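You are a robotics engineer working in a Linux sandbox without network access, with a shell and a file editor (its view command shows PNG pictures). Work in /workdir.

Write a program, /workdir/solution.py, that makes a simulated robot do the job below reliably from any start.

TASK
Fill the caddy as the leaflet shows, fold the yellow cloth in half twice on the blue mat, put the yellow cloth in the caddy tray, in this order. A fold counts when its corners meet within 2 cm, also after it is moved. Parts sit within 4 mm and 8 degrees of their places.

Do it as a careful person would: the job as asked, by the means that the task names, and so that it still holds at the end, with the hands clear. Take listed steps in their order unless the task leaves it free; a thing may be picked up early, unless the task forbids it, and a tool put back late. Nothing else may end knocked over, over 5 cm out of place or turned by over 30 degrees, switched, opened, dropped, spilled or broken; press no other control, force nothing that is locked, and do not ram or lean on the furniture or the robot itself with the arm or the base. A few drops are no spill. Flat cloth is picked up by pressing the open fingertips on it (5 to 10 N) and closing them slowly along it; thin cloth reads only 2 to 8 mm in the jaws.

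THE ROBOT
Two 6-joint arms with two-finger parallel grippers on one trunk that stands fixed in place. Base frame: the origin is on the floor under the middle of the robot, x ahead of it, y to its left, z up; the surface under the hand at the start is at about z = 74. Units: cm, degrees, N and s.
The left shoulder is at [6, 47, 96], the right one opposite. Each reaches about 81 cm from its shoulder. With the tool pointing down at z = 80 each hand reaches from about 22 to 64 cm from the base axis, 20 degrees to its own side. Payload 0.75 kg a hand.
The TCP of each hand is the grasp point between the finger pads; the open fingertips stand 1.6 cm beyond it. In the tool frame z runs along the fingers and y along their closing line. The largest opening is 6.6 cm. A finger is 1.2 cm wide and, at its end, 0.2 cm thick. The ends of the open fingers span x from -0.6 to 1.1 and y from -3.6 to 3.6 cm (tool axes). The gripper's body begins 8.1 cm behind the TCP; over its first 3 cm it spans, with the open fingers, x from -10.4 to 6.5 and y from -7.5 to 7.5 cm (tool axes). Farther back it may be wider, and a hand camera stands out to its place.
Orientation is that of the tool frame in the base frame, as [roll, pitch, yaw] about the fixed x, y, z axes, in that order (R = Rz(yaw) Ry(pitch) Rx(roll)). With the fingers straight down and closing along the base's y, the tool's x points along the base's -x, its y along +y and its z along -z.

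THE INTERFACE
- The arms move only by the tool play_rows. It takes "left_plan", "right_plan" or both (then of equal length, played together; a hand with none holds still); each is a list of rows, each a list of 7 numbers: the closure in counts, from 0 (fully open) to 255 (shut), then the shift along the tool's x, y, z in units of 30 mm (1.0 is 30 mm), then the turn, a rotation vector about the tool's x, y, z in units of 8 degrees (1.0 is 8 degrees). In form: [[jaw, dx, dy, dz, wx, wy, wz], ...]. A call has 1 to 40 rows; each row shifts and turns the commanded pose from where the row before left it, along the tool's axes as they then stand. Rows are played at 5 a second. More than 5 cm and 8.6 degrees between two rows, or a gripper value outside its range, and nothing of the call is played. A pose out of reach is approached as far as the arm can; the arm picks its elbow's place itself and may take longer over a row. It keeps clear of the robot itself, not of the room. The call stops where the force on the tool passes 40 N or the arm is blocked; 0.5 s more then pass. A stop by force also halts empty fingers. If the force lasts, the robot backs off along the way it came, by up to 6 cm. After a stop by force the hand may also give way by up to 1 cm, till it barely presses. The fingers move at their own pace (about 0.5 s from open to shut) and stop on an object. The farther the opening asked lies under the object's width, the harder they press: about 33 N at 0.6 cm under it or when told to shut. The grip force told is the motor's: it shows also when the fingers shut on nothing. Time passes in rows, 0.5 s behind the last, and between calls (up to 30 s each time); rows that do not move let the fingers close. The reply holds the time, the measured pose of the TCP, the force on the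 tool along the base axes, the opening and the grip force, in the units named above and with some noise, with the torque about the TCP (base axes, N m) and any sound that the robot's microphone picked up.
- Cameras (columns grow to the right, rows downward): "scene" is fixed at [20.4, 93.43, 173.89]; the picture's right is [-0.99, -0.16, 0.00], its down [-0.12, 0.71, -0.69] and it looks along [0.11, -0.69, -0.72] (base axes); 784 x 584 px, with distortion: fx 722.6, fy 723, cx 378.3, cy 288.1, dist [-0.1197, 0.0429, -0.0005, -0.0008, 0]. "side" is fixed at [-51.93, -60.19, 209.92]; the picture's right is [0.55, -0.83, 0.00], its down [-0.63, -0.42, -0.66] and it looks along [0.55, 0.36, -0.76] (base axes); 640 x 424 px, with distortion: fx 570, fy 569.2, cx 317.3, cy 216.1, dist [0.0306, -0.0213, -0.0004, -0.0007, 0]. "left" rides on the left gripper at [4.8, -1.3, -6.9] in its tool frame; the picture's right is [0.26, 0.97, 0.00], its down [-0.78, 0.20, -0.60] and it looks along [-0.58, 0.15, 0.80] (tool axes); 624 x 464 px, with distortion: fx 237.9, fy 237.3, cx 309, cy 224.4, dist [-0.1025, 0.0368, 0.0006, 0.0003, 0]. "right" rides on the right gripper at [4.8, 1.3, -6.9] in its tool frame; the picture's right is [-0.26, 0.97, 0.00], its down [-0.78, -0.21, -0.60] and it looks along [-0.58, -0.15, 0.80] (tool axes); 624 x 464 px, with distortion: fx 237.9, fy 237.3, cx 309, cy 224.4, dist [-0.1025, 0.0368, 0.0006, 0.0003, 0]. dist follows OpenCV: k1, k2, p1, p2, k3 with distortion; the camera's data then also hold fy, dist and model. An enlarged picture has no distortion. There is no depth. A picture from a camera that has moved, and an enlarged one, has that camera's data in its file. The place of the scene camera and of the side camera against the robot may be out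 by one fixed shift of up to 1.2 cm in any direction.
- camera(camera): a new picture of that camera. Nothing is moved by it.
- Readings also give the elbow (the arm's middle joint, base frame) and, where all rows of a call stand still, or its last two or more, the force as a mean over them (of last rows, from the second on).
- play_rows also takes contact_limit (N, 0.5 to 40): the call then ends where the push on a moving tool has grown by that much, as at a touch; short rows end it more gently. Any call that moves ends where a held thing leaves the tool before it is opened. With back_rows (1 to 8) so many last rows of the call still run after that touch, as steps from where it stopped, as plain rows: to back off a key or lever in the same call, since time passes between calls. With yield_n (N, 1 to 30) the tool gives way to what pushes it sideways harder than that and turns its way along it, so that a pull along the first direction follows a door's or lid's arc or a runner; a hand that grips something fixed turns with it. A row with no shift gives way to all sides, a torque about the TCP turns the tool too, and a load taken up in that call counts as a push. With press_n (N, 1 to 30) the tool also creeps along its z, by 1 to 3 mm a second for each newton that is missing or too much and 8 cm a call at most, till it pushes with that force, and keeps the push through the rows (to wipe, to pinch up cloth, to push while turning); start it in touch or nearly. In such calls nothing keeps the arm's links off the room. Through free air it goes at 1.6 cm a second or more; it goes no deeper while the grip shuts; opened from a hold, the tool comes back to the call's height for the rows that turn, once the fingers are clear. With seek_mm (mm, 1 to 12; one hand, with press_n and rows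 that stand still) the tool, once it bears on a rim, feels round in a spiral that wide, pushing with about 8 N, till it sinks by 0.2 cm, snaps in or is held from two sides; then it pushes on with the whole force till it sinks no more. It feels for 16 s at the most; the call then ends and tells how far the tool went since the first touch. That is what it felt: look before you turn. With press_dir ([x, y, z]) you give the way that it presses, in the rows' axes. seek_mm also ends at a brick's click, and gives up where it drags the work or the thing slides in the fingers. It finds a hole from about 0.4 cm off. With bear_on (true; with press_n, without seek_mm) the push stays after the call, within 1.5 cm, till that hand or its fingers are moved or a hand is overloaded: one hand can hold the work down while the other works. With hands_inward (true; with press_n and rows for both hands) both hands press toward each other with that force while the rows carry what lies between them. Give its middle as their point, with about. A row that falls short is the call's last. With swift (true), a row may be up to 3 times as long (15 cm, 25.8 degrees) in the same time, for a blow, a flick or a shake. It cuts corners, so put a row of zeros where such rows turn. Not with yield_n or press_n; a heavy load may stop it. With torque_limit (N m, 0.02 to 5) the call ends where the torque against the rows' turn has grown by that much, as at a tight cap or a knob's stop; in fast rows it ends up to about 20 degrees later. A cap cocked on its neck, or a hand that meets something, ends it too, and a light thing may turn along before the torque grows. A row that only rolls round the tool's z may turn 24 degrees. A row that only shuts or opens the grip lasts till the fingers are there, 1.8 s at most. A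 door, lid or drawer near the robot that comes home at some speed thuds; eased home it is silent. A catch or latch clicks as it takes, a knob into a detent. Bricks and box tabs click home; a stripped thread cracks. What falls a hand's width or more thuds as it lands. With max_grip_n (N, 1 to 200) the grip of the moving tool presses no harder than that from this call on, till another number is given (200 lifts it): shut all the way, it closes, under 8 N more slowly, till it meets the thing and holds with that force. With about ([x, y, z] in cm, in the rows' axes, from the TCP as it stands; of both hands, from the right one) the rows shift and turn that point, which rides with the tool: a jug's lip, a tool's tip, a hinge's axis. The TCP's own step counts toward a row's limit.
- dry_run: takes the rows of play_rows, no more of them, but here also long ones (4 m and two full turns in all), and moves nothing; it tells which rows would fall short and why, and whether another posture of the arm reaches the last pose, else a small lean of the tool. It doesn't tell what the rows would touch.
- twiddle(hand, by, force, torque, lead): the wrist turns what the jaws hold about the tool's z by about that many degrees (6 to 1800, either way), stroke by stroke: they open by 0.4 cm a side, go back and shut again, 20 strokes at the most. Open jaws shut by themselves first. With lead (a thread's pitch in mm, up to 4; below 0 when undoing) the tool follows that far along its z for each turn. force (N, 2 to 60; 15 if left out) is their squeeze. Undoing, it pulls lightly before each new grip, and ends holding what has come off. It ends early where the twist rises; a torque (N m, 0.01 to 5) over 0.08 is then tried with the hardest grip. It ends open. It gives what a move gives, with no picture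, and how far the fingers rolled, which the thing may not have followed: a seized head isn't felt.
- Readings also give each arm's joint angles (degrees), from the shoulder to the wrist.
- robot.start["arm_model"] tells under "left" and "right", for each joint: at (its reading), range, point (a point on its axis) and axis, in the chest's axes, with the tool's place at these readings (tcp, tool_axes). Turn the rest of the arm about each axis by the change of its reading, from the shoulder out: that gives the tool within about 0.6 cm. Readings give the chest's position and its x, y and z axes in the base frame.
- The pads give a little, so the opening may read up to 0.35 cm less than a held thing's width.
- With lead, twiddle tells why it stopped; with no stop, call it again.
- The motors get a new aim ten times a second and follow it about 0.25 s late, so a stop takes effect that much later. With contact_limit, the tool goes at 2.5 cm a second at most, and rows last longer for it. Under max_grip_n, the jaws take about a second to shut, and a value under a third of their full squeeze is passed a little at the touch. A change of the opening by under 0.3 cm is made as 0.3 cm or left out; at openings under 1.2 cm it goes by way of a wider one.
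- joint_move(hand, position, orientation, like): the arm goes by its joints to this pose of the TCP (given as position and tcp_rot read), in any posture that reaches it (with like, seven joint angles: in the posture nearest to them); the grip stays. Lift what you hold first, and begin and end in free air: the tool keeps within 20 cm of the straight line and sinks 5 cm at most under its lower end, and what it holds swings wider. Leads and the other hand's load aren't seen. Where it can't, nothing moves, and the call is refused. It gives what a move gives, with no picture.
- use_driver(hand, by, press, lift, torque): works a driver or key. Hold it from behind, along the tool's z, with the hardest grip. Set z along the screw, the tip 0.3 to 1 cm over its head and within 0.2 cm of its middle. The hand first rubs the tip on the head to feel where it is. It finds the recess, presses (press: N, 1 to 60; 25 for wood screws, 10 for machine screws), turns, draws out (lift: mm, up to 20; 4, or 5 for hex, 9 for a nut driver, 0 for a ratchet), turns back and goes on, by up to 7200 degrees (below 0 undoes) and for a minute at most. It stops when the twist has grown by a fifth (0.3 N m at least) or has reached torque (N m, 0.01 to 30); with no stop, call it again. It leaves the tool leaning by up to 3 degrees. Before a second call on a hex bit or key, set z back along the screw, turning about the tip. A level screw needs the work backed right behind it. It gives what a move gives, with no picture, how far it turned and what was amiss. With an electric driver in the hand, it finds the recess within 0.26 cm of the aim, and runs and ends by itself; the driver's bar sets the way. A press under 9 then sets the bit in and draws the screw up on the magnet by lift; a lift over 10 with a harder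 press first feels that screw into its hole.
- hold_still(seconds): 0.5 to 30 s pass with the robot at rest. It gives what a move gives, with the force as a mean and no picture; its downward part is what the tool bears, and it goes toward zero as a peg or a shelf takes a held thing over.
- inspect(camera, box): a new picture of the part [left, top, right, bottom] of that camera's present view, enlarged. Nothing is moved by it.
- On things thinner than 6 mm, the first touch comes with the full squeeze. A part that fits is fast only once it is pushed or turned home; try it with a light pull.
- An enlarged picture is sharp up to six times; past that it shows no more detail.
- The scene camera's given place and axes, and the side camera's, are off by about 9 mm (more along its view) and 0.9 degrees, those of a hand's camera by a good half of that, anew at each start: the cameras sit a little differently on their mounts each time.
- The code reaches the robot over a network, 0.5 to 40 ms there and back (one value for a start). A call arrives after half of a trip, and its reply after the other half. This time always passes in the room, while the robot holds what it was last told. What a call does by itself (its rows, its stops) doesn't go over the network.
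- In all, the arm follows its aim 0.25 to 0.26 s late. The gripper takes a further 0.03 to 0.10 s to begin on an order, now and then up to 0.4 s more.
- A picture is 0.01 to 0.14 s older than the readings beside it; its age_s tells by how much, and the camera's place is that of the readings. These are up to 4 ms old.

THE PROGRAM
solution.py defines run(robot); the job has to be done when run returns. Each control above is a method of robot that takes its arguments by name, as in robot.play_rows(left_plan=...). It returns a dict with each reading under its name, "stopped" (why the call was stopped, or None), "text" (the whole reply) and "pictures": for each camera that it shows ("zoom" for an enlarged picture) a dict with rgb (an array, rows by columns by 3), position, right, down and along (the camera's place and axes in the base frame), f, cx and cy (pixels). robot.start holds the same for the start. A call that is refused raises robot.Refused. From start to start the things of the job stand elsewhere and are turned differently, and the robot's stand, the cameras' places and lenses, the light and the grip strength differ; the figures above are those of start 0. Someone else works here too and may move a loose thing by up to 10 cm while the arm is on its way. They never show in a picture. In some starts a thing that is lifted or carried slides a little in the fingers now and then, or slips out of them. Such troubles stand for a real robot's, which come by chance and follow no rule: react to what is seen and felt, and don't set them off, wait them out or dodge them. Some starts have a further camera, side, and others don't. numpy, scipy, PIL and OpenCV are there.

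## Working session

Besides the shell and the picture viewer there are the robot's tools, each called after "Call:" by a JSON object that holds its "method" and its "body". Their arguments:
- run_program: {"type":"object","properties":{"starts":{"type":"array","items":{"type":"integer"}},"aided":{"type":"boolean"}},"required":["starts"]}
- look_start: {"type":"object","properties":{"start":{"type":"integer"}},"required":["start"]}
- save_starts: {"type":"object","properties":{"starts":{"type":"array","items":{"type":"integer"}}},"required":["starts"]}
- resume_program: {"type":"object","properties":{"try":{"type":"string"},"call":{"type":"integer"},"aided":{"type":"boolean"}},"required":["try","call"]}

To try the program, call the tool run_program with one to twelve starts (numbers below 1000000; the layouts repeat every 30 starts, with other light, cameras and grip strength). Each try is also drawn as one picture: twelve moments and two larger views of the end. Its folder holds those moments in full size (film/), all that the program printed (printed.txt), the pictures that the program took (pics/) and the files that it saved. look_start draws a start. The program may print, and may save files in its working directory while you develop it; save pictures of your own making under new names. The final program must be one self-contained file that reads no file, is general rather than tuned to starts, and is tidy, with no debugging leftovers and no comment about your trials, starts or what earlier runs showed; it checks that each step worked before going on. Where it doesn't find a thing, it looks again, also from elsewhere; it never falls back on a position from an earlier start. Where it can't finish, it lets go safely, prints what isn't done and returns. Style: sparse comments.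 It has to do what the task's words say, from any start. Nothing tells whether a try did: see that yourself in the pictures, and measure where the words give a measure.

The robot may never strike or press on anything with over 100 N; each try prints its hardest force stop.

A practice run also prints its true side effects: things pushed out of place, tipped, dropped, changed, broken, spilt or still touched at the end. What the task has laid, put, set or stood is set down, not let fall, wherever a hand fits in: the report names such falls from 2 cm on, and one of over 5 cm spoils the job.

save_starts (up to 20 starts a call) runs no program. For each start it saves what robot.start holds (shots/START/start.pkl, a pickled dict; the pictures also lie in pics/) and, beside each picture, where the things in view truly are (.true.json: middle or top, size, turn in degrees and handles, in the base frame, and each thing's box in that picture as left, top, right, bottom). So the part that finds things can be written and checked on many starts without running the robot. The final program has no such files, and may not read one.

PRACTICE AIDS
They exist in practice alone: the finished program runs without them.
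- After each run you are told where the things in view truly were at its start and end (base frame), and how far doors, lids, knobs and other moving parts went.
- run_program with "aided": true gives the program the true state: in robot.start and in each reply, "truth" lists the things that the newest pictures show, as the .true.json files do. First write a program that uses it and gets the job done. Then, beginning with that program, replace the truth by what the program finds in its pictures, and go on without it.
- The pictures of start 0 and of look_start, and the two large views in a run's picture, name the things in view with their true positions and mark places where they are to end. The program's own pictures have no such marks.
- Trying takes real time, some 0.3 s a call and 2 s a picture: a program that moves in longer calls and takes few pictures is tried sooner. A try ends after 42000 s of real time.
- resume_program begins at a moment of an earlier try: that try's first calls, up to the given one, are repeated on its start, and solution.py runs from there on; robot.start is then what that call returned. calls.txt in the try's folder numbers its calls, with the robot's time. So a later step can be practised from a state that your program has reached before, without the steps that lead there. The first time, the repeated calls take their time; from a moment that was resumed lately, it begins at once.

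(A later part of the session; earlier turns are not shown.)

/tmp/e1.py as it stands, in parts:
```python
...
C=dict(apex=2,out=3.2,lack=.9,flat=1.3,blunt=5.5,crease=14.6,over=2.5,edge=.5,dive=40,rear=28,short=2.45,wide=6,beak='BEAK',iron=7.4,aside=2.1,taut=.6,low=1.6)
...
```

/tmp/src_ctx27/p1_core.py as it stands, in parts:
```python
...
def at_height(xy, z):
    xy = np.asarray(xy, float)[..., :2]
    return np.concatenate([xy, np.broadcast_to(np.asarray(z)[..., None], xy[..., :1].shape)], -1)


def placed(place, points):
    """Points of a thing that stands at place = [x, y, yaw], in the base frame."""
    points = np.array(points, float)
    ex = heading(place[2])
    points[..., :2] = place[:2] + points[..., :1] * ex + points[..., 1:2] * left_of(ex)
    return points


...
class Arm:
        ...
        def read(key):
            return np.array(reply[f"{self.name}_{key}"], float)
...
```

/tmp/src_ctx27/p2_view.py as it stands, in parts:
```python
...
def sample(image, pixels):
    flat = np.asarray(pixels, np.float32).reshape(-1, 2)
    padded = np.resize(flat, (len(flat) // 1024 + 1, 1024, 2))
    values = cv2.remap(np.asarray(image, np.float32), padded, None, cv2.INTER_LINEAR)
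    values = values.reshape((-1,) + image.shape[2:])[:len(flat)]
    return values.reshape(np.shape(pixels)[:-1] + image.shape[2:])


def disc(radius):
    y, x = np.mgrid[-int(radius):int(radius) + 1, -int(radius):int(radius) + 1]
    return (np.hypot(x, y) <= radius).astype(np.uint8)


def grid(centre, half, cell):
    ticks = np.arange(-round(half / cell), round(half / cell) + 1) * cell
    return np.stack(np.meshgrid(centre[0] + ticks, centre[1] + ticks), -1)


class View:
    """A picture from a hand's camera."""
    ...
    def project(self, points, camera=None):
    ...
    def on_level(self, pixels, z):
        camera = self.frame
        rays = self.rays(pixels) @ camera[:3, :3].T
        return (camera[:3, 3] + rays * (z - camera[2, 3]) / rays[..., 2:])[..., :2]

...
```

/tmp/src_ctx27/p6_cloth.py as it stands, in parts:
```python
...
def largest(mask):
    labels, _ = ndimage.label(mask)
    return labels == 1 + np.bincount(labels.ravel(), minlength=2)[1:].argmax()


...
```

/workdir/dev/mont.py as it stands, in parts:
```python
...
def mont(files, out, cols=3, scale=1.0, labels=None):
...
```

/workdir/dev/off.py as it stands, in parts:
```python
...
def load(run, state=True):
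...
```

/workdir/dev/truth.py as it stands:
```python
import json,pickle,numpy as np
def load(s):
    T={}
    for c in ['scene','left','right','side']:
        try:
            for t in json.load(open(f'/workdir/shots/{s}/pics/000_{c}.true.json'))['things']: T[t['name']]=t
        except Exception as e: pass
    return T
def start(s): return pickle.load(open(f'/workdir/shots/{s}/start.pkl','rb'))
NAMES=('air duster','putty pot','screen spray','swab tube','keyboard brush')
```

```bash
cd /workdir; cat src/p6_cloth.py; cat dev/vw.py; diff /tmp/src_ctx25/p7_fold.py src/p7_fold.py
```

```text
# ---------------------------------------------------------------- seeing and holding cloth

CLOTH = 29.5
CREASE = CLOTH / 2
CORNERS = CLOTH * np.array([(0, 0), (1, 0), (1, 1), (0, 1)])
TIP = 1.6

Corner = namedtuple("Corner", "point inward blunt")
# Its corners go round from the near right by the far right; tips are the rim's nearest points to them.
Outline = namedtuple("Outline", "corners tips sides yaw")


class Patch:
    """The cloth as it lies on the table, seen from above."""

    CELL = 0.15

    def __init__(self, views, near, level=MAT_TOP + 0.3, grounds=("blue", "wood")):
        spots = grid(near, 45, self.CELL)
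        yellow, ground = np.zeros((2,) + spots.shape[:2], bool)
        for view in views:
            pixels = view.project(at_height(spots, level))
            yellow |= sample(view.mask("yellow"), pixels) > 0.5
            ground |= sample(sum(map(view.mask, grounds)) > 0, pixels) > 0.5
        ground = cv2.morphologyEx(np.uint8(ground), cv2.MORPH_OPEN, disc(2)) > 0
        mask = ndimage.binary_fill_holes(largest(cv2.morphologyEx(np.uint8(yellow & ~ground), cv2.MORPH_CLOSE, disc(2))))
        self.points, self.area = spots[mask], mask.sum() * self.CELL ** 2
        if self.area < 15:
            raise Trouble("the cloth is not in view")
        columns, rows = cv2.findContours(np.uint8(mask), cv2.RETR_EXTERNAL, cv2.CHAIN_APPROX_NONE)[0][0][:, 0].T
        self.middle, self.rim = self.points.mean(0), spots[rows, columns]
        self.bare = cv2.dilate(np.uint8(ground), disc(5))[rows, columns] > 0
        self.tree = KDTree(self.points)

    def inward(self, point, radius=4):
        return unit(self.points[self.tree.query_ball_point(point, radius)].mean(0) - point)

    def corner(self, way, near=None, span=np.inf):
        """Where the rim's sides meet. Blunt tells how unlike a square corner it is: 1 is 12 degrees or 0.6 cm amiss."""
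        point = self.farthest(way, near, span)
        rim = np.roll(self.rim, -norm(self.rim - point).argmin(), 0) - point
        sides = [side[np.abs(np.maximum.accumulate(norm(side)) - 3.7) < 2] for side in (rim, rim[::-1])]
        if min(map(len, sides)) < 5:
            return Corner(point, -unit(way), np.inf)
        ways = np.array([unit((norm(side) - norm(side).mean()) @ side) for side in sides])
        normals = left_of(ways)
        vertex = np.linalg.lstsq(normals, [side.mean(0) @ n for side, n in zip(sides, normals)], rcond=None)[0]
        blunt = max(abs(np.degrees(np.arcsin(ways[0] @ ways[1]))) / 12, (norm(rim - vertex).min() - 0.2) / 0.6)
        if blunt > 1.5:
            return Corner(point, self.inward(point), blunt)
        return Corner(point + vertex, unit(ways.sum(0)), blunt)

    def farthest(self, way, near=None, span=np.inf):
        rim = self.rim if near is None else self.rim[self.bare & (norm(self.rim - near) < span)]
        if not len(rim):
            raise Trouble("the cloth's corner is not where it was")
        return rim[rim @ unit(way) > (rim @ unit(way)).max() - 0.1].mean(0)

    def outline(self, yaw):
        """The four straight sides that fit the rim."""
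        yaw += wrap(cv2.minAreaRect(np.float32(self.rim))[2] - yaw, 90)
        ends, lines = [self.farthest(heading(yaw + turn)) for turn in (-135, -45, 45, 135, -135)], []
        for start, end in zip(ends, ends[1:]):
            along, aside = local(np.r_[(start + end) / 2, bearing(end - start)], self.rim).T
            side = self.rim[(np.abs(along) < 0.4 * norm(end - start)) & (aside < 4)]
            line = cv2.fitLine(np.float32([start, *side, end]), cv2.DIST_HUBER, 0.3, 0.01, 0.01)[:, 0]
            lines.append(np.cross([*line[2:], 1], [*line[:2], 0]) * np.sign(line[:2] @ (end - start)))
        corners = np.cross(np.roll(lines, 1, 0), lines)
        corners = corners[:, :2] / np.maximum(corners[:, 2:], 0.01)
        return Outline(corners, self.nearest(corners), norm(np.roll(corners, -1, 0) - corners), yaw)

    def square(self, outline):
        """The place of the near right corner if the cloth lay open, with its near edge where it is."""
        def misfit(place):
            x, y = local(place, self.rim[::2]).T
            off = np.max([-x, x - CLOTH, -y, y - CLOTH], 0)
            return np.maximum(off, 3 * off)

        right, left = outline.corners[[0, 3]]
        yaw = bearing(left - right) - 90
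        starts = [np.r_[corner, yaw] for corner in (right, left - CLOTH * unit(left - right))]
        places = [robust_fit(misfit, start, start, (2, 2, 5), 0.2)[0] for start in starts]
        return min(places, key=lambda place: np.minimum(np.abs(misfit(place)), 1).sum())

    def nearest(self, points):
        return self.rim[KDTree(self.rim).query(points)[1]]


def largest(mask):
    labels, _ = ndimage.label(mask)
    return labels == 1 + np.bincount(labels.ravel(), minlength=2)[1:].argmax()


def lowest_corner(views, grip, depth):
    """A point so far above the lowest one of the cloth that hangs from the grip."""
    heights = np.arange(max(grip[2] - 1.45 * CLOTH, RIM + 2), grip[2] - 0.3 * CLOTH, 0.3)
    spots = np.array([at_height(grid(grip, 13, 0.3), z) for z in heights])
    votes, fingers = np.zeros(spots.shape[:3]), np.all([view.mask("dark") for view in views], 0)
    for view in views:
        near = cv2.dilate(cv2.erode(np.uint8(view.mask("yellow")), disc(1)), disc(16))
        yellow = cv2.dilate(cv2.erode(near & view.mask("straw"), disc(1)), disc(3))
        votes += sample(np.maximum(yellow, 0.6 * fingers), view.project(spots))
    hull = spots[largest(votes > 2.5)]
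    if len(hull) < 300:
        raise Trouble("the hanging cloth's lowest corner was not seen")
    tip = np.median(hull[hull[:, 2] < hull[0, 2] + 0.1], 0)
    return tip + depth * unit(hull[norm(hull - tip) < 3.5].mean(0) - tip)


def layer_tips(view, spots):
    """The spots where two edges of cloth start, about along the rows and the columns of the grid."""
    pixels = view.project(spots)
    light = np.log(sample(view.rgb[..., :2].mean(-1), pixels) + 8)
    slopes = np.stack([ndimage.gaussian_filter(light, 1.2, order) for order in ((0, 1), (1, 0))], -1)
    cloth = cv2.dilate(np.uint8(sample(view.mask("yellow"), pixels) > 0.5), disc(2)) * view.shows(pixels, 8)

    def starts(way, inward):
        step = np.float32(slopes @ heading(inward))
        shading = cv2.resize(cv2.medianBlur(step[::3, ::3], 5), step.shape, interpolation=cv2.INTER_NEAREST)
        edge = step - np.maximum(shading, 0) - 1.5 * np.abs(slopes @ heading(way))
        edge = cv2.dilate(np.clip(edge / 0.02, 0, 1) * cloth, disc(1))
        along = [ndimage.shift(edge, -cells * heading(way)[::-1], order=0) for cells in range(4, 28, 2)]
        return np.reshape(along, (3, 4, *edge.shape)).mean(1).min(0)

    rows, columns = ([starts(way + turn, 90 - way + turn) for turn in range(-36, 37, 4)] for way in (0, 90))
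    score = np.minimum(rows, ndimage.maximum_filter1d(columns, 13, 0)).max(0)
    labels, count = ndimage.label(score > 0.35)
    return spots[tuple(np.int32(ndimage.center_of_mass(score, labels, range(1, count + 1))).reshape(-1, 2).T)]


def corner_spread(view, corner, yaw):
    """How far apart the layers' tips are at this corner, given that the upper ones lie higher."""
    tips = layer_tips(view, placed(np.r_[corner[:2], yaw], at_height(grid((0.8, 0.8), 3.9, 0.03), corner[2])))
    ray = corner - view.frame[:3, 3]
    return np.min([norm(tips[:, None] - tips + z * ray / ray[2]) for z in (-0.5, 0.5)], 0).max(initial=0)


def yellow_spots(view, spots):
    return spots[ndimage.binary_opening(sample(view.mask("yellow"), view.project(spots)) > 0.5, iterations=2)]


def fingertips(arm):
    return (arm.tool @ [0, 0, TIP, 1])[:3]


def check_hold(*arms):
    for arm in arms:
        if not 0.035 < arm.gap < 1.5:
            raise Trouble(f"the {arm.name} hand does not hold the cloth")


def hand_cloud(arm, tool):
    matrix, wrist = pose_frame(tool), backed(tool, arm.HAND)[:3]
    way = at_height(-arm.outward(wrist), 0.5)
    forearm = wrist + block((0, 12), (-3, 3), (-3, 3)) @ [way, at_height(left_of(way), 0), (0, 0, 1)]
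    return np.concatenate([hand_points(arm.OPEN) @ matrix[:3, :3].T + matrix[:3, 3], forearm])


def dangling(arm, point, spin, lean=(0, 0)):
    """The pose with the fingertips at this point in the air, leaning farther out only where it must."""
    out = arm.outward(point)
    most = min(48 + 3 * (point[2] - TABLE), 90) - lean @ out
    for short in range(30):
        for tilt in sorted(np.arange(-40, max(most, 1), 3), key=abs):
            tool = backed(pose(point[:2] - short * out, point[2], spin, lean + tilt * out), TIP)
            if arm.stretch(tool) < 60 and arm.reaches(tool, 57.5 + norm(tool[3:5]) / 18):
                return tool
    raise Trouble(f"the {arm.name} hand cannot hold the cloth there")


def reachable(arm, tool):
    return dangling(arm, backed(tool, -TIP)[:3], tool[5], tool[3:5])


def tilted(point, spin, tilt):
    """The pose with both fingertips at this point."""
    return backed(pose(point, point[2], spin, tilt * heading(spin)), TIP)


def level(point, way, back=0):
    """The pose with level fingers that point this way, at the point or so far short of it."""
    return backed(pose(point, point[2], way, 90 * heading(way)), back)


def flat_hold(point, way, pitch, splay, opening=0, camera=-1):
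    """A hand's pose on the end of a strip that runs this way, with that end turned up by the pitch.

    The lower fingertip is at the point. The camera is on the hand's right (-1) or left (1).
    """
    dive = np.interp(pitch, (25, 90, 180), (40, 0, -28))
    axes = rot([0, 0, way]) @ rot([0, pitch, 0]) @ rot([0, 0, splay]) @ rot([0, dive, 0])
    middle = point + opening / 2 * axes[:, 2] * np.sign(axes[2, 2])
    return backed(frame_pose(frame(middle, axes[:, [1, 2, 0]] * [camera, camera, 1])), TIP)


def off_stand(arm, tool, point):
    """The shift that keeps this point of the hand clear of the stand's edge by the arm's own readings too."""
    off = (arm.chain(arm.joints_for(tool)) @ np.linalg.inv(pose_frame(tool)) @ [*point, 1])[:3] - [STAND_FRONT, 0, STAND_TOP]
    normal = np.array([1, 0, 0] if off[2] < 0.2 else [0.88, 0, 0.47])
    return np.r_[max(0.65 - off @ normal, 0) * normal, 0, 0, 0]


def sweep(stops, step=3.0, wait=1):
    """Move one or both hands through their stops, keeping time with each other."""
    legs = {arm: arm.route(poses) for arm, poses in stops.items()}
    counts = row_count(np.diff(list(legs.values()), axis=1), step).max(0)
    paths = {arm: sum(map(arm.leg, poses, poses[1:], counts), []) for arm, poses in legs.items()}
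    holders = [arm for arm in paths if arm.opening == 0 and arm.gap > 0.08]
    for _ in range(4):
        stopped = follow(paths, wait=wait)
        if not stopped and all(norm(arm.pose[:3] - path[-1][:3]) < 5 for arm, path in paths.items()):
            return
        check_hold(*holders)
        if "left the tool" not in (stopped or ""):
            mark('short', None, why=stopped, off=[arm.pose - path[-1] for arm, path in paths.items()])  # dev
            break
        done = sum(norm(np.array(path)[:, :3] - arm.pose[:3]) for arm, path in paths.items()).argmin()
        paths = {arm: path[done:] for arm, path in paths.items()}
    raise Trouble("a move was stopped")


def press(plans, force):
    """Play rows with the fingertips of one or both hands pressed down."""
    down = unit(-sum(arm.tool[2, :3] for arm in plans)).tolist()
    reply = next(iter(plans)).robot.play_rows(
        **{f"{arm.name}_plan": rows for arm, rows in plans.items()}, press_n=force, press_dir=down)
    for arm in plans:
        arm.note(reply)
    if reply["stopped"] and "left the tool" not in reply["stopped"]:
        raise Trouble("a hand was stopped on the cloth")


def stroke(arm, way, opening, count):
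    """Rows that take the hand this way along the table while its jaws go to the opening."""
    step, rows = np.r_[at_height(way, 0) @ arm.tool[:3, :3] / 3 / count, 0, 0, 0], []
    for arm.opening in np.linspace(arm.opening, opening, count + 1)[1:]:
        rows.append(arm.row(step))
    return rows + [arm.row()]


def gliding(arm, way, turn):
    """Rows that take the fingertips this way along the table while they turn."""
    tips = fingertips(arm)
    frames = [frame(tips + share * at_height(way, 0), rot([0, 0, share * turn])) @ frame(-tips, np.eye(3)) @ arm.tool
              for share in np.linspace(0, 1, min(int(max(norm(way), abs(turn) / 4)) + 3, 40))]
    return [*map(arm.row, steps_between(np.array(frames))), arm.row()]


def rocking(arm, angle):
    return [arm.row((0, 0, 0, angle / 8, 0, 0)), arm.row()]


def slope(arm):
    """By how many degrees the fingertips are out of level."""
    return np.degrees(-arm.tool[2, 1] / arm.tool[2, 2])


def touch(tools, opening, force):
    for arm in tools:
        arm.opening = opening
    sweep({arm: [shifted(tool, z=1.5)] for arm, tool in tools.items()})
    for arm, tool in tools.items():
        arm.settle(shifted(tool, z=0.6), 0.2, 3, height=0.4)
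    press({arm: [arm.row()] * 5 for arm in tools}, force)


def pinch(tools, openings, force=8):
    """Pinch up cloth, from ever wider openings until it holds. A narrow one takes only the top layer."""
    for count, opening in enumerate(openings, 1):
        touch(tools, opening, force)
        mark('pressed', None, aim=np.array([backed(t, -TIP)[:2] for t in tools.values()]))  # dev
        press({arm: rocking(arm, slope(arm)) + stroke(arm, (0, 0), 0, 6) for arm in tools}, force)
        follow({arm: [shifted(arm.pose, z=z) for z in (0, 0.7, 1.4, 2.2)] for arm in tools}, wait=1)
        mark('pinched', None, opening=opening, gap=[10 * arm.gap for arm in tools])  # dev
        if all(0.11 < arm.gap < (0.6 if count < len(openings) else 1.5) for arm in tools):
            return
    for arm in tools:
        arm.jaws(opening)
    raise Trouble("a hand does not get hold of the cloth")


def clamp(arm):
    """Bring the upper finger down on the lower one."""
    step, rows = (0, -np.sign(arm.tool[2, 1]) * arm.opening / 48, 0, 0, 0, 0), []
    for arm.opening in np.linspace(arm.opening, 0, 9)[1:]:
        rows.append(arm.row(step))
    arm.play(rows + [arm.row()] * 2)
    if arm.gap > 1:
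        arm.opening = arm.gap
        arm.jaws(0, rows=6)


def unclamp(*arms):
    """Draw the lower fingers out from under the cloth."""
    for arm in arms:
        arm.opening = 1.5
    way = (0, 0.5), (0, 0.5), (2.5, 1.2), (2.5, 9)
    sweep({arm: [shifted(arm.pose, -back * unit(arm.pose[3:5]), z) for back, z in way] for arm in arms}, 1.5)


def release(*arms, way=(0, 0)):
    for arm in arms:
        arm.opening = 2.5
    sweep({arm: [arm.pose] * 2 for arm in arms})
    follow({arm: [reachable(arm, shifted(arm.pose, np.multiply(way, min(z / 4, 1)), z)) for z in (2, 4, 7, 11)]
            for arm in arms})
exec(open('/workdir/dev/off.py').read())
# vw.py RUN ids cols [mask colour]: views with true cloth corners
D=load(sys.argv[1]+('' if '_' in sys.argv[1] else '*')); ids=[int(i) for i in sys.argv[2].split(',')]; cols=int(sys.argv[3]); ims=[]
for i in ids:
    im=cv2.imread(D['files'][i]); l=D['views'][i]
    if l['cam'] in D['arms']:
        v=D['view'](i)
        if len(sys.argv)>4: cv2.drawContours(im,cv2.findContours(np.uint8(v.mask(sys.argv[4])),cv2.RETR_LIST,cv2.CHAIN_APPROX_NONE)[0],-1,(255,0,255),1)
        if 'yellow cloth' in v.truth: dots(im,v.project(np.array(v.truth['yellow cloth']['own_corners'])),(0,0,255),3)
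    w=1200//cols; ims.append(cv2.resize(im,(w,w*3//4),interpolation=cv2.INTER_AREA))
mont(ims,'/workdir/view/a.png',cols,1,[str(i) for i in ids])
10c10,12
< LANDING = np.array([(-23, 14.5), (-21, 12.6), (-18, 11.2), (-12, 10.4), (-6, 4.5), (-2.5, 2), (0, 1.5)])
---
> LANDING = np.array([(-23, 15), (-22, 13.7), (-17.5, 12.1), (-12, 10.5), (-6, 4.5), (-2.5, 2), (0, 1.5)])
> # The folded cloth is pinched this far from its middle, and its corners must be seen to meet within this distance.
> BEAK, MEET = 7.3, 1.9
22c24,34
<         left, right, aside = self.left, self.right, heading(table.caddy[2])
---
>         self.retake = self.take_from_mat
>         self.brinks = {arm: self.find_brink(arm) for arm in (self.right, self.left)}
>         self.arrange()
> 
>     @property
>     def tray(self):
>         return np.r_[placed(self.table.caddy, [0, TRAY_ROW]), self.table.caddy[2]]
> 
>     def arrange(self):
>         """Choose the places for both folds, and slide the caddy aside if it is in their way."""
>         table, left, right, aside = self.table, self.left, self.right, heading(self.table.caddy[2])
29c41,42
<         self.quarter = self.choose_place(table.caddy, CLOTH / 2, [(right, (13, 2), 73), (right, (3, 2), 68)], [(-10.5, 0), (-9, -9)], (most - 15, most))[1]
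---
>         self.quarter = self.choose_place(table.caddy, CLOTH / 2, [(right, (13, 2), 73), (right, (3, 2), 68)],
>                                          [(-10.5, 0), (-9, -9)], (most - 15, most))[1]
31,33d43
<         self.tray = np.r_[placed(table.caddy, [0, TRAY_ROW]), table.caddy[2]]
<         self.retake = self.take_from_mat
<         self.brinks = {arm: self.find_brink(arm) for arm in (right, left)}
191a202,203
>         if self.left.opening == self.right.opening == 0 and self.span() < 14 and self.right.gap > 0.1:
>             release(self.left, way=(0, 6))
197c209
<         span = min(norm(fingertips(self.left) - fingertips(self.right)) - 1, 24) if len(holders) == 2 else 12
---
>         span = min(self.span() - 1, 24) if len(holders) == 2 else 12
261c273
<     def take_tip(self, holder, taker, depth):
---
>     def take_tip(self, holder, taker, depth, twist):
281c293
<         turn -= np.clip(turn, -40, 40)
---
>         turn = np.clip(wrap(turn - np.clip(turn, -40, 40) + twist), -140, 140)
298c310
<         (holder, taker), cornered = self.pick_up(), False
---
>         (holder, taker), cornered, misses = self.pick_up(), False, 0
300,301c312,314
<             length = self.take_tip(holder, taker, 2 + 0.3 * (count % 4))
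<             if taker.gap < 0.05:
---
>             length = self.take_tip(holder, taker, 2 + 0.3 * (count % 4), (0, 60, -60)[misses % 3])
>             misses = misses + 1 if taker.gap < 0.05 else 0
>             if misses:
326c339
<         spot = apex.mean(0) - P['apex'] * ahead
---
>         spot = apex.mean(0) - 2 * ahead
330c343
<         tool = self.pinches(left, spot, [self.yaw + P['ridge']])[0][1]
---
>         tool = self.pinches(left, spot, [self.yaw - 135])[0][1]
386c399
<         for inset, gap in (P['grip'], 0.6), (P['grip'] - 0.7, 0.3), (P['grip'] + 0.8, 0.4):
---
>         for inset, gap in (2.4, 0.6), (1.7, 0.3), (3.2, 0.4):
399c412
<                 under, tip = -np.clip(droop + 1.2, 4, 6.3), max(np.hypot(out - self.brinks[arm], droop) - 3, P['edge'])
---
>                 under, tip = -np.clip(droop + 1.2, 4, 6.3), max(np.hypot(out - self.brinks[arm], droop) - 3, 0.5)
440a454
>         self.over_stand(hold, [(-13, 32)], 4.5)
447c461
<         for count in range(7):
---
>         for count in range(6):
452d465
<                 self.over_stand(hold, [(-13, 32)], 4.5)
456,460c469,470
<                 self.over_stand(hold, [(-13, 32)], 4.5)
<                 return hold, hangs.mean()
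<             P['heel'] = np.random.rand() < 0.5  # dev
<             self.over_stand(hold, [(x, hangs.mean() - z) for x, z in ((-6, 5), (4, 6), (7, 2))] if P['heel'] else [(-13, 32)], 4)
<             self.drag(hold, *hangs - P['out'] - list(self.brinks.values()))
---
>                 return hold
>             self.drag(hold, *hangs - 3.2 - list(self.brinks.values()))
468c478
<         spot = corner - max(2.2 * norm(corner - tip) + 1.4, P['iron']) * way
---
>         spot = corner - max(2.2 * norm(corner - tip) + 1.4, 7.4) * way
496c506
<             if not P['lack'] < lacks[worst] < before[worst] - 0.3 or np.median(off) > 0.5:
---
>             if not 0.9 < lacks[worst] < before[worst] - 0.3 or np.median(off) > 0.5:
504c514
<             hold, hang = self.square_up(1 if count else 2)
---
>             hold = self.square_up(1 if count else 2)
510c520
<             if off < P['flat'] + 0.1 * count:
---
>             if off < 1.3 + 0.1 * count:
519,520c529,530
<         tools = {right: self.reaching(right, placed(place, [P['crease'], 2.7]), place[2] + 90, 45),
<                  left: self.reaching(left, placed(place, [P['crease'], CLOTH - 3]), place[2] - 90, 9)}
---
>         tools = {right: self.reaching(right, placed(place, [14.6, 2.7]), place[2] + 90, 45),
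>                  left: self.reaching(left, placed(place, [14.6, CLOTH - 3]), place[2] - 90, 9)}
534c544
<         left, right, out = self.left, self.right, P['over'] - 2.7 + self.brinks[self.right]
---
>         left, right, out = self.left, self.right, self.brinks[self.right] - 0.3
536,537c546
<         self.straighten(hold)
<         turns = np.array([(9, -12, 0, 15), (7, -13, 30, 15), (3, -14, 60, 15)] + [(out, 8 + y, 90, z) for y, z in LANDING])
---
>         turns = np.array([(9, -12, 0, 15), (7, -13, 30, 16), (3, -14, 60, 16)] + [(out, 8 + y, 90, z) for y, z in LANDING])
545c554
<             self.carry(hold._replace(span=hold.span + P['taut']), np.r_[placed(place, [0, P['aside']]), place[2]], stops, step)
---
>             self.carry(hold._replace(span=hold.span + 0.6), np.r_[placed(place, [0, 2.1]), place[2]], stops, step)
559c568
<         if corner.blunt > P['blunt'] or abs(turn) > 30:
---
>         if corner.blunt > 5.5 or abs(turn) > 30:
562c571
<         along(target, [(5, 5.7, 30), (P['short'], 3.3, 10), (P['short'], P['low'], 0)], 1.5)
---
>         along(target, [(5, 5.7, 30), (2.7, 3.3, 10), (2.7, 1.6, 0)], 1.5)
566,570c575
<         self.inspect_corners(square, MAT_TOP)
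<         corner = placed(square, [-CLOTH / 4, -CLOTH / 4])
<         self.smooth(corner, corner, heading(square[2] - 135))
<         square = self.find_square(square)
<         self.inspect_corners(square, MAT_TOP)
---
>         self.check_corners(square, MAT_TOP)
573,575c578,581
<     def inspect_corners(self, square, ground):
<         corner = placed(square, [-CLOTH / 4, -CLOTH / 4, ground + 0.5])
<         stances = [facing(corner, 14, way, 40 * heading(way)) for way in square[2] + np.array([10, 45, 80])]
---
>     def check_corners(self, square, ground):
>         """Look closely, from three sides, whether the cloth's four corners meet."""
>         corner, spreads = placed(square, [-CLOTH / 4, -CLOTH / 4, ground + 0.5]), []
>         stances = [facing(corner, 14, way, 36 * heading(way)) for way in square[2] + np.array([10, 45, 80])]
578c584,585
<         self.approach({arm: self.clear(arm, reachable(arm, stances[0]))})
---
>         stances = [self.clear(arm, reachable(arm, stance)) for stance in stances]
>         self.approach({arm: stances[0]})
580,582c587,589
<             sweep({arm: [self.clear(arm, reachable(arm, stance))]}, wait=2)
<             view = magnify(look(arm), corner, 5)
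<             mark('close', None, hand=arm.name, corner=corner, yaw=square[2])  # dev
---
>             sweep({arm: [stance]}, wait=2)
>             spreads.append(corner_spread(magnify(look(arm), corner, 5), corner, square[2]))
>             mark('close', None, hand=arm.name, corner=corner, yaw=square[2], spread=spreads[-1])  # dev
583a591,592
>         if max(spreads) > MEET or np.count_nonzero(spreads) < 2:
>             raise Trouble("its corners do not meet")
589c598
<         if np.abs(outline.sides - CLOTH / 2).max() > P['square']:
---
>         if not CREASE - 2 < outline.sides.min() <= outline.sides.max() < CREASE + 1.2:
609c618
<                 place = np.r_[spot + P['beak'] * heading(way), way + 135]
---
>                 place = np.r_[spot + BEAK * heading(way), way + 135]
620c629
<         spot = square[:2] + P['beak'] * heading(square[2] + 45)
---
>         spot = square[:2] + BEAK * heading(square[2] + 45)
623,624c632,633
<         pinch({right: tool}, (P['wide'], right.OPEN))
<         way, stops = tray[:2] + (P['beak'] + 0.5) * unit(tray[:2] - spot) - spot, []
---
>         pinch({right: tool}, (6, right.OPEN))
>         way, stops = placed(tray, [0, -0.5]) + (BEAK + 0.6) * unit(tray[:2] - spot) - spot, []
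626c635
<         for share, z in (0, P['lift'] - 1), (0.12, P['lift']), (0.3, P['lift']), (0.5, P['lift'] - 1), (0.7, 2.8), (0.85, 2.1), (1, 1.2):
---
>         for share, z in (0, 5), (0.12, 6), (0.3, 6), (0.5, 5), (0.7, 2.8), (0.85, 2.1), (1, 1.2):
633,634c642,647
<         patch = Patch([self.peer(right, tray, 30)], tray, FLOOR + 0.7, ["dark"])
<         over, outline = outside(tray, TRAY_SIZE, patch.rim).max(), patch.outline(bearing(way) - 45)
---
>         return bearing(way) - 45
> 
>     def check_tray(self, yaw):
>         tray = self.tray
>         patch = Patch([self.peer(self.right, tray, 30)], tray, FLOOR + 0.7, ["dark"])
>         over, outline = outside(tray, TRAY_SIZE, patch.rim).max(), patch.outline(yaw)
636c649
<         if over > 0.5 or not 0.2 < patch.area / CLOTH ** 2 < 0.28:
---
>         if over > 0.7 or not 0.2 < patch.area / CLOTH ** 2 < 0.28:
639c652
<         self.inspect_corners(np.r_[outline.corners.mean(0), outline.yaw], FLOOR)
---
>         self.check_corners(np.r_[outline.corners.mean(0), outline.yaw], FLOOR)
643c656,659
<         self.store(self.second_fold(self.change_grip(strip)))
---
>         yaw = self.store(self.second_fold(self.change_grip(strip)))
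>         self.check_tray(yaw)
>         if self.table.return_caddy():
>             self.check_tray(yaw)
647a664
>             begin(self)  # dev
650a668
>                 failed(trouble)  # dev
652c670
<             for step in (self.left.untangle, self.right.untangle, self.put_down):
---
>             for step in (self.left.untangle, self.right.untangle, self.put_down, self.arrange):
```

```bash
cd /workdir; cat src/p2_view.py | head -120; sed -n 1,40p dev/off.py; cat > dev/ix.py <<'E'
import glob,json,os,re,numpy as np,cv2,pickle
def index(run):
    out=[]
    for f in sorted(glob.glob(f'/workdir/runs/{run}/pics/*.json'),key=lambda f:int(os.path.basename(f).split('_')[0])):
        n,cam=os.path.basename(f)[:-5].split('_',1); j=json.load(open(f)); out.append(dict(n=int(n),cam=cam,j=j,f=f[:-5]+'.png',p=np.array(j['position']),a=np.array(j['along'])))
    return out
def cycles(run):
    I=index(run); C=[]
    for k in range(len(I)-1):
        if I[k]['cam']=='right' and I[k+1]['cam']=='left' and I[k+1]['n']==I[k]['n']+1 and I[k]['n']>200: C.append(k)
    return I,C
if __name__=='__main__':
    for d in sorted(glob.glob('/workdir/runs/146_*')):
        run=os.path.basename(d); I,C=cycles(run)
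        L=[l.strip()[30:] if l.startswith('Starting') else l[:8] for l in open(d+'/printed.txt')]
        L=[l for l in L if re.search('even|meet|free end|Done|tray',l)]
        print(run,len(C),len(L),[I[k]['n'] for k in C])
E
python3 dev/ix.py
```

```text
# ---------------------------------------------------------------- pictures

def sample(image, pixels):
    flat = np.asarray(pixels, np.float32).reshape(-1, 2)
    padded = np.resize(flat, (len(flat) // 1024 + 1, 1024, 2))
    values = cv2.remap(np.asarray(image, np.float32), padded, None, cv2.INTER_LINEAR)
    values = values.reshape((-1,) + image.shape[2:])[:len(flat)]
    return values.reshape(np.shape(pixels)[:-1] + image.shape[2:])


def disc(radius):
    y, x = np.mgrid[-int(radius):int(radius) + 1, -int(radius):int(radius) + 1]
    return (np.hypot(x, y) <= radius).astype(np.uint8)


def grid(centre, half, cell):
    ticks = np.arange(-round(half / cell), round(half / cell) + 1) * cell
    return np.stack(np.meshgrid(centre[0] + ticks, centre[1] + ticks), -1)


class View:
    """A picture from a hand's camera."""

    def __init__(self, arm, picture):
        self.arm, self.joints = arm, arm.joints
        axes = Rotation.from_matrix(np.transpose([picture[k] for k in ("right", "down", "along")]))
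        self.reading = frame(picture["position"], axes.as_matrix())
        self.focal = np.array([picture["f"], picture.get("fy", picture["f"])])
        self.centre = np.array([picture["cx"], picture["cy"]])
        self.dist = np.array(picture.get("dist", np.zeros(5)), float)
        self.raw = cv2.GaussianBlur(np.asarray(picture["rgb"], np.float32), (0, 0), 0.7)
        self.size = np.array(self.raw.shape[1::-1])
        self.masks = {}

    @property
    def rgb(self):
        return self.raw * self.arm.balance

    @property
    def frame(self):
        return self.arm.camera(self.joints, self.reading, self.arm.error)

    def project(self, points, camera=None):
        camera = self.frame if camera is None else camera
        local = (points - camera[:3, 3]) @ camera[:3, :3]
        x, y = np.moveaxis(np.clip(local[..., :2] / np.maximum(local[..., 2:], 0.01), -4, 4), -1, 0)
        k1, k2, p1, p2 = self.dist[:4]
        r = x * x + y * y
        gain = 1 + k1 * r + k2 * r * r + 2 * (p1 * y + p2 * x)
        return np.stack([x * gain + p2 * r, y * gain + p1 * r], -1) * self.focal + self.centre

    def rays(self, pixels):
        """Undistorted directions in the camera's axes, with z = 1."""
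        seen = (np.asarray(pixels, float) - self.centre) / self.focal
        rays = at_height(seen, 1.0)
        for _ in range(12):
            rays[..., :2] += 0.8 * (seen - (self.project(rays, np.eye(4)) - self.centre) / self.focal)
        return rays

    def on_level(self, pixels, z):
        camera = self.frame
        rays = self.rays(pixels) @ camera[:3, :3].T
        return (camera[:3, 3] + rays * (z - camera[2, 3]) / rays[..., 2:])[..., :2]

    def shows(self, pixels, margin=2):
        return ((pixels >= margin) & (pixels <= self.size - 1 - margin)).all(-1)

    def mask(self, colour):
        if self.masks.get(colour, (None,))[0] is not self.arm.balance:
            self.masks[colour] = self.arm.balance, self.classify(colour)
        return self.masks[colour][1]

    def classify(self, colour):
        r, g, b = np.moveaxis(np.log(self.rgb + 8), -1, 0)
        red, blue, light = r - g, b - g, self.rgb.max(-1)
        grey = (np.abs(red - 0.08) < 0.25) & (np.abs(blue + 0.03) < 0.27)
        return {
            "blue": lambda: (blue - red > 0.4) & (red < -0.15) & (blue > 0.12),
            "wood": lambda: (red + 0.45 * blue > 0.08) & (red < 0.6) & (blue < -0.1),
            "straw": lambda: (red + 0.42 * blue < 0.06) & (np.abs(red - 0.25) < 0.25) & (blue < -0.24),
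            "yellow": lambda: self.mask("straw") & ((light > 150) | (blue < -0.6)),
            "red": lambda: (red > 0.6) & (blue > -0.35),
            "green": lambda: (red < -0.12) & (blue < -0.3),
            "teal": lambda: (red < -0.35) & (np.abs(blue) < 0.25),
            "orange": lambda: (red > 0.42) & (blue < -0.48),
            "brown": lambda: (np.abs(red - 0.17) < 0.07) & (np.abs(blue + 0.16) < 0.09) & (light < 95),
            "white": lambda: grey & (light > 150),
            "dark": lambda: grey & (light < 125),
        }[colour]()

    def tint(self, colour):
        return self.rgb @ np.float32({
            "red": (1, -0.5, -0.5), "green": (-0.6, 1.3, -0.7), "teal": (-1, 0.5, 0.5),
            "white": (0.2, 0.2, 0.2), "orange": (0.8, 0, -0.8)}[colour])


def look(arm):
    return View(arm, arm.robot.camera(camera=arm.name)["pictures"][arm.name])


def magnify(view, point, radius):
    """An enlarged picture of what lies within the radius of the point."""
    half = radius * view.focal[0] / norm(point - view.frame[:3, 3])
    centre = np.clip(view.project(point), half, view.size - half)
    box = [int(edge) for edge in (*(centre - half), *(centre + half))]
    return View(view.arm, view.arm.robot.inspect(camera=view.arm.name, box=box)["pictures"]["zoom"])


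def facing(point, distance, spin, lean=(0, 0)):
    """The pose from which the hand's camera sees the point clear of the fingers."""
    tool = pose(point, point[2], spin, lean)
    tool[:3] -= pose_frame(tool)[:3, :3] @ [4.8 - 0.2 * distance, 0, distance - 6.9]
    return tool

import sys, glob, pickle, os
sys.path.insert(0,'/workdir/dev')
exec(''.join(open(f).read() for f in sorted(glob.glob('/workdir/src/p*.py'))))
from mont import mont
import truth as TR
np.set_printoptions(precision=2,suppress=True,linewidth=200)
class Rb: pass
def load(run, state=True):
    run = sorted(glob.glob('/workdir/runs/'+run))[-1]
    D=pickle.load(open(run+'/log.pkl','rb')); rb=Rb(); rb.start=D['start']
    arms={n:Arm(rb,n) for n in ('left','right')}
    if state and 'state' in D: arms['left'].error=D['state']['L']; arms['right'].error=D['state']['R']
    if state and 'bal' in D.get('state',{}): arms['left'].balance,arms['right'].balance=D['state']['bal']
    fs=[f for f in sorted(glob.glob(run+'/pics/*.png'),key=lambda f:int(f.split('/')[-1].split('_')[0])) if '/000_' not in f][-len(D['views']):]
    def view(i):
        l=D['views'][i]; a=arms[l['cam']]; a.note(l['reply'])
        v=View(a,dict(l['pic'],rgb=cv2.imread(fs[i])[...,::-1].copy())); v.call=l['call']; v.truth={t['name']:t for t in l['reply'].get('truth') or []}; v.tool=a.tool; v.log=l; v.file=fs[i]
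        return v
    D.update(arms=arms,view=view,n=len(D['views']),files=fs,run=run)
    return D
def bgr(v): return cv2.imread(v.file)
def dots(im,px,col=(0,0,255),r=1,k=1):
    for p in np.reshape(px,(-1,2)):
        if np.abs(p).max()<5000: cv2.circle(im,(int((p[0]*k+(k-1)/2)*16),int((p[1]*k+(k-1)/2)*16)),int(r*16),col,-1,cv2.LINE_AA,4)
def top(D,i,centre,half=22,cell=.07,z=74.35):
    l=D['views'][i]; sp=grid((0,0),half,cell); sp=np.stack([centre[0]-sp[...,1],centre[1]-sp[...,0]],-1)
    if l['cam'] in D['arms']: v=D['view'](i); cam=v.frame
    else: v=View(D['arms']['left'],dict(l['pic'],rgb=cv2.imread(D['files'][i]))); cam=v.reading
    im=np.uint8(sample(cv2.imread(D['files'][i]),v.project(at_height(sp,z),cam)))
    for t in l['reply'].get('truth') or []:
        if t['name']=='yellow cloth':
            for n,c in enumerate(t['own_corners']):
                p=(int((centre[1]-c[1]+half)/cell),int((centre[0]-c[0]+half)/cell)); cv2.circle(im,p,2,(0,0,255),-1); cv2.putText(im,str(n),p,0,.5,(0,0,255))
    return im
def marked(D,i):
    im=cv2.imread(D['files'][i])
    if D['views'][i]['cam'] in D['arms']:
        v=D['view'](i)
        if 'yellow cloth' in v.truth: dots(im,v.project(np.array(v.truth['yellow cloth']['own_corners'])),(0,0,255),2.5)
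    return im
146_start200 35 5 [446, 480, 513, 582, 615, 675, 801, 835, 869, 903, 949, 982, 1055, 1166, 1198, 1232, 1264, 1378, 1412, 1444, 1477, 1564, 1764, 1820, 1852, 1922, 2033, 2066, 2100, 2192, 2225, 2270, 2303, 2336, 2391]
146_start203 14 3 [354, 389, 423, 497, 593, 627, 660, 718, 914, 947, 980, 1030, 1063, 1121]
146_start205 57 8 [372, 406, 440, 500, 613, 646, 679, 746, 779, 839, 1027, 1059, 1093, 1159, 1193, 1251, 1402, 1436, 1470, 1516, 1549, 1595, 1628, 1720, 1801, 1833, 1866, 1923, 2054, 2099, 2132, 2179, 2212, 2245, 2302, 2432, 2465, 2497, 2550, 2584, 2642, 2734, 2766, 2798, 2865, 2930, 2962, 3027, 3226, 3259, 3291, 3356, 3389, 3463, 3496, 3558, 3590]
146_start208 65 5 [396, 430, 464, 591, 624, 657, 732, 924, 958, 990, 1052, 1085, 1145, 1374, 1407, 1441, 1513, 1604, 1636, 1670, 1720, 1765, 1832, 1865, 1912, 1944, 2075, 2108, 2140, 2172, 2227, 2261, 2294, 2355, 2388, 2421, 2580, 2612, 2645, 2678, 2747, 2779, 2851, 2930, 3222, 3256, 3288, 3355, 3387, 3456, 3488, 3624, 3656, 3688, 3851, 3885, 3918, 3980, 4014, 4084, 4214, 4247, 4430, 4462, 4494]
146_start210 12 3 [453, 487, 522, 584, 736, 769, 802, 864, 960, 993, 1026, 1085]
146_start212 49 11 [397, 432, 466, 501, 554, 688, 721, 754, 811, 1000, 1034, 1067, 1123, 1217, 1251, 1283, 1336, 1443, 1475, 1509, 1542, 1596, 1687, 1720, 1752, 1806, 1889, 1922, 1954, 1987, 2039, 2129, 2184, 2216, 2248, 2301, 2384, 2417, 2450, 2506, 2584, 2616, 2649, 2707, 2796, 2937, 2970, 3002, 3055]
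146_start215 9 2 [418, 452, 497, 554, 644, 677, 710, 743, 801]
146_start217 17 3 [377, 513, 547, 580, 637, 909, 942, 975, 1033, 1065, 1144, 1588, 1621, 1653, 1699, 1731, 1784]
146_start219 28 5 [353, 477, 545, 653, 687, 722, 798, 932, 1046, 1079, 1113, 1166, 1289, 1322, 1356, 1411, 1691, 1724, 1758, 1812, 1886, 1920, 2053, 2086, 2211, 2245, 2277, 2334]
146_start222 72 7 [457, 492, 525, 605, 681, 726, 784, 840, 885, 955, 1000, 1116, 1150, 1184, 1252, 1286, 1359, 1498, 1554, 1586, 1648, 1703, 1749, 1783, 1871, 2039, 2161, 2193, 2238, 2281, 2313, 2382, 2451, 2483, 2541, 2611, 2643, 2791, 2824, 2869, 2982, 3015, 3177, 3209, 3241, 3305, 3338, 3424, 3529, 3561, 3594, 3654, 3757, 3789, 3823, 3892, 3935, 4077, 4197, 4231, 4264, 4311, 4343, 4389, 4432, 4505, 4709, 4741, 4784, 4850, 4883, 4943]
146_start226 37 4 [376, 411, 540, 573, 687, 720, 853, 887, 920, 984, 1018, 1083, 1138, 1199, 1345, 1379, 1516, 1561, 1776, 1808, 1958, 1991, 2106, 2138, 2171, 2227, 2317, 2349, 2392, 2476, 2651, 2683, 2716, 2746, 2790, 2848, 2975]
146_start239 49 3 [380, 415, 563, 696, 729, 1041, 1074, 1107, 1154, 1187, 1242, 1329, 1433, 1467, 1619, 1651, 1684, 1716, 1766, 1798, 1842, 1874, 1931, 1964, 2022, 2115, 2148, 2193, 2225, 2327, 2360, 2417, 2523, 2556, 2674, 2706, 2916, 2948, 2980, 3012, 3128, 3160, 3193, 3250, 3283, 3320, 3353, 3411, 3443]
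```

```bash
cd /workdir; python3 - <<'E'
import sys; sys.path.insert(0,'dev')
from ix import *
I,C=cycles('146_start215')
for i in I:
    if 735<i['n']: print(i['n'],i['cam'],np.round(i['p']),np.round(i['a'],1))
E
cat dev/mont.py
```

```text
743 right [  1. -18. 103.] [ 0.2  0.8 -0.6]
744 left [  1.  22. 103.] [ 0.2 -0.8 -0.6]
751 left [ 35.  22. 117.] [ 0.6 -0.2 -0.8]
753 left [ 33.  13. 116.] [ 0.7  0.2 -0.7]
755 left [ 44.  32. 116.] [ 0.3 -0.6 -0.7]
776 right [ 21. -17. 112.] [ 0.2  0.6 -0.8]
779 right [30. -7. 87.] [-0.6  0.7 -0.4]
789 left [ 21.  22. 112.] [ 0.2 -0.6 -0.8]
793 left [33.  7. 83.] [-1.   0.1  0.1]
801 right [40. -4. 86.] [ 0.3  0.9 -0.2]
802 left [46. 15. 91.] [ 0.1 -0.3 -1. ]
808 left [ 37.  11. 100.] [ 0.5 -0.2 -0.8]
813 right [22.  8. 88.] [ 0.9 -0.4 -0.3]
814 zoom [22.  8. 88.] [ 0.9 -0.4 -0.3]
816 right [22.  2. 88.] [ 0.9  0.2 -0.3]
817 zoom [22.  2. 88.] [ 0.9  0.2 -0.3]
819 right [25. -4. 84.] [ 0.7  0.7 -0.3]
820 zoom [25. -4. 84.] [ 0.7  0.7 -0.3]
833 left [ 36.   8. 101.] [ 0.5 -0.3 -0.8]
846 right [ 47. -21. 104.] [ 0.6  0.1 -0.8]
852 right [49. -1. 87.] [ 0.1 -0.8 -0.6]
853 zoom [49. -1. 87.] [ 0.1 -0.8 -0.6]
855 right [45. -1. 85.] [ 0.4 -0.8 -0.3]
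856 zoom [45. -1. 85.] [ 0.4 -0.8 -0.3]
858 right [40. -4. 84.] [ 0.8 -0.5 -0.3]
859 zoom [40. -4. 84.] [ 0.8 -0.5 -0.3]
862 right [ 48. -21. 106.] [ 0.6  0.4 -0.7]
864 right [ 48. -22. 105.] [ 0.7  0.2 -0.7]
867 right [ 50. -22. 106.] [ 0.6 -0.1 -0.8]
import sys, cv2, numpy as np
def mont(files, out, cols=3, scale=1.0, labels=None):
    ims=[]
    for i,f in enumerate(files):
        im=cv2.imread(f) if isinstance(f,str) else f.copy()
        if scale!=1: im=cv2.resize(im,None,fx=scale,fy=scale,interpolation=cv2.INTER_AREA if scale<1 else cv2.INTER_CUBIC)
        lab = labels[i] if labels else (f[-40:] if isinstance(f,str) else str(i))
        cv2.putText(im,lab,(4,14),cv2.FONT_HERSHEY_SIMPLEX,0.45,(0,0,0),3); cv2.putText(im,lab,(4,14),cv2.FONT_HERSHEY_SIMPLEX,0.45,(255,255,255),1)
        ims.append(im)
    h=max(i.shape[0] for i in ims); w=max(i.shape[1] for i in ims)
    rows=(len(ims)+cols-1)//cols
    M=np.zeros((rows*h,cols*w,3),np.uint8)
    for k,im in enumerate(ims):
        r,c=divmod(k,cols); M[r*h:r*h+im.shape[0],c*w:c*w+im.shape[1]]=im
    cv2.imwrite(out,M)
if __name__=='__main__':
    mont(sys.argv[4:],sys.argv[1],int(sys.argv[2]),float(sys.argv[3]))
```

```bash
cd /workdir; cat > dev/iy.py <<'E'
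exec(open('/workdir/dev/off.py').read())
from ix import index
import re
class FA:
    error=None; joints=None; balance=np.ones(3,np.float32)
    def camera(self,j,r,e): return r
def mkview(i,arm=None):
    im=cv2.imread(i['f']); v=View(arm or FA(),dict(i['j'],rgb=im[...,::-1].copy())); v.im=im; return v
def seconds(run):
    I=index(run); out=[]
    for k in range(len(I)-1):
        if I[k]['cam']=='right' and I[k+1]['cam']=='left' and I[k+1]['n']==I[k]['n']+1 and I[k]['n']>200 and I[k]['p'][2]<96 and I[k]['p'][0]>20:
            c=dict(run=run,k=k,I=I,laid=I[k:k+2],square=None,close=[],close2=[],tray=None,name=run[-3:]+'.'+str(len(out)))
            j=k-1
            while not (I[j]['cam']=='left' and I[j]['p'][2]>113.2 and I[j]['p'][0]>22 or I[j]['cam']=='left' and I[j-1]['cam']=='left' and I[j+1]['cam']=='right' and I[j]['p'][2]>100): j-=1
            c['flat']=I[j]; c['strip']=I[j+1:k]
            n=I[k+2:k+20]
            if n and n[0]['cam']=='left' and n[0]['p'][2]<104 and n[0]['n']-I[k]['n']<12:
                c['square']=n[0]
                if len(n)>2 and n[2]['cam']=='zoom':
                    c['close']=[n[2],n[4],n[6]]
                    if len(n)>7 and n[7]['cam']=='left' and n[7]['p'][2]<104:
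                        c['square2']=n[7]
                        if n[8]['cam']=='right':
                            c['tray']=n[8]
                            if n[10]['cam']=='zoom': c['close2']=[n[10],n[12],n[14]]
            out.append(c)
    return out
def rect(i,centre,half,cell,z=74.6,yaw=0):
    v=mkview(i); g=grid((0,0),half,cell); sp=placed(np.array([*centre[:2],yaw]),np.stack([-g[...,1],-g[...,0]],-1))
    return np.uint8(sample(v.im,v.project(at_height(sp,z))))
def ymid(i,z=74.6):
    v=mkview(i); b,g,r=np.moveaxis(v.im.astype(float)+5,-1,0); m=largest(cv2.erode(np.uint8((b/g<0.6)&(r/g<1.35)&(r/g>0.95)&(g>110)),disc(2)))
    px=np.argwhere(m)[::7,::-1]; return v.on_level(px,z).mean(0) if len(px) else np.array([40,10.])
def allc(r='146'): return [c for d in sorted(glob.glob(f'/workdir/runs/{r}_*')) for c in seconds(os.path.basename(d))]
E
python3 - <<'E'
exec(open('/workdir/dev/iy.py').read())
C=allc()
print(len(C),sum(c['square'] is not None for c in C),sum(bool(c['close']) for c in C),sum('square2' in c for c in C),sum(c['tray'] is not None for c in C),sum(bool(c['close2']) for c in C))
S=[c for c in C if c['square']]
ims=[rect(c['square'],ymid(c['square']),12,0.125) for c in S]
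labs=[c['name']+(' tray' if c['tray'] else ' sq2' if 'square2' in c else ' meet' if c['close'] else ' even') for c in S]
mont(ims[:28],'view/a.png',7,1,labs[:28]); mont(ims[28:],'view/b.png',7,1,labs[28:])
E
```

```text
58 53 33 11 10 10
```

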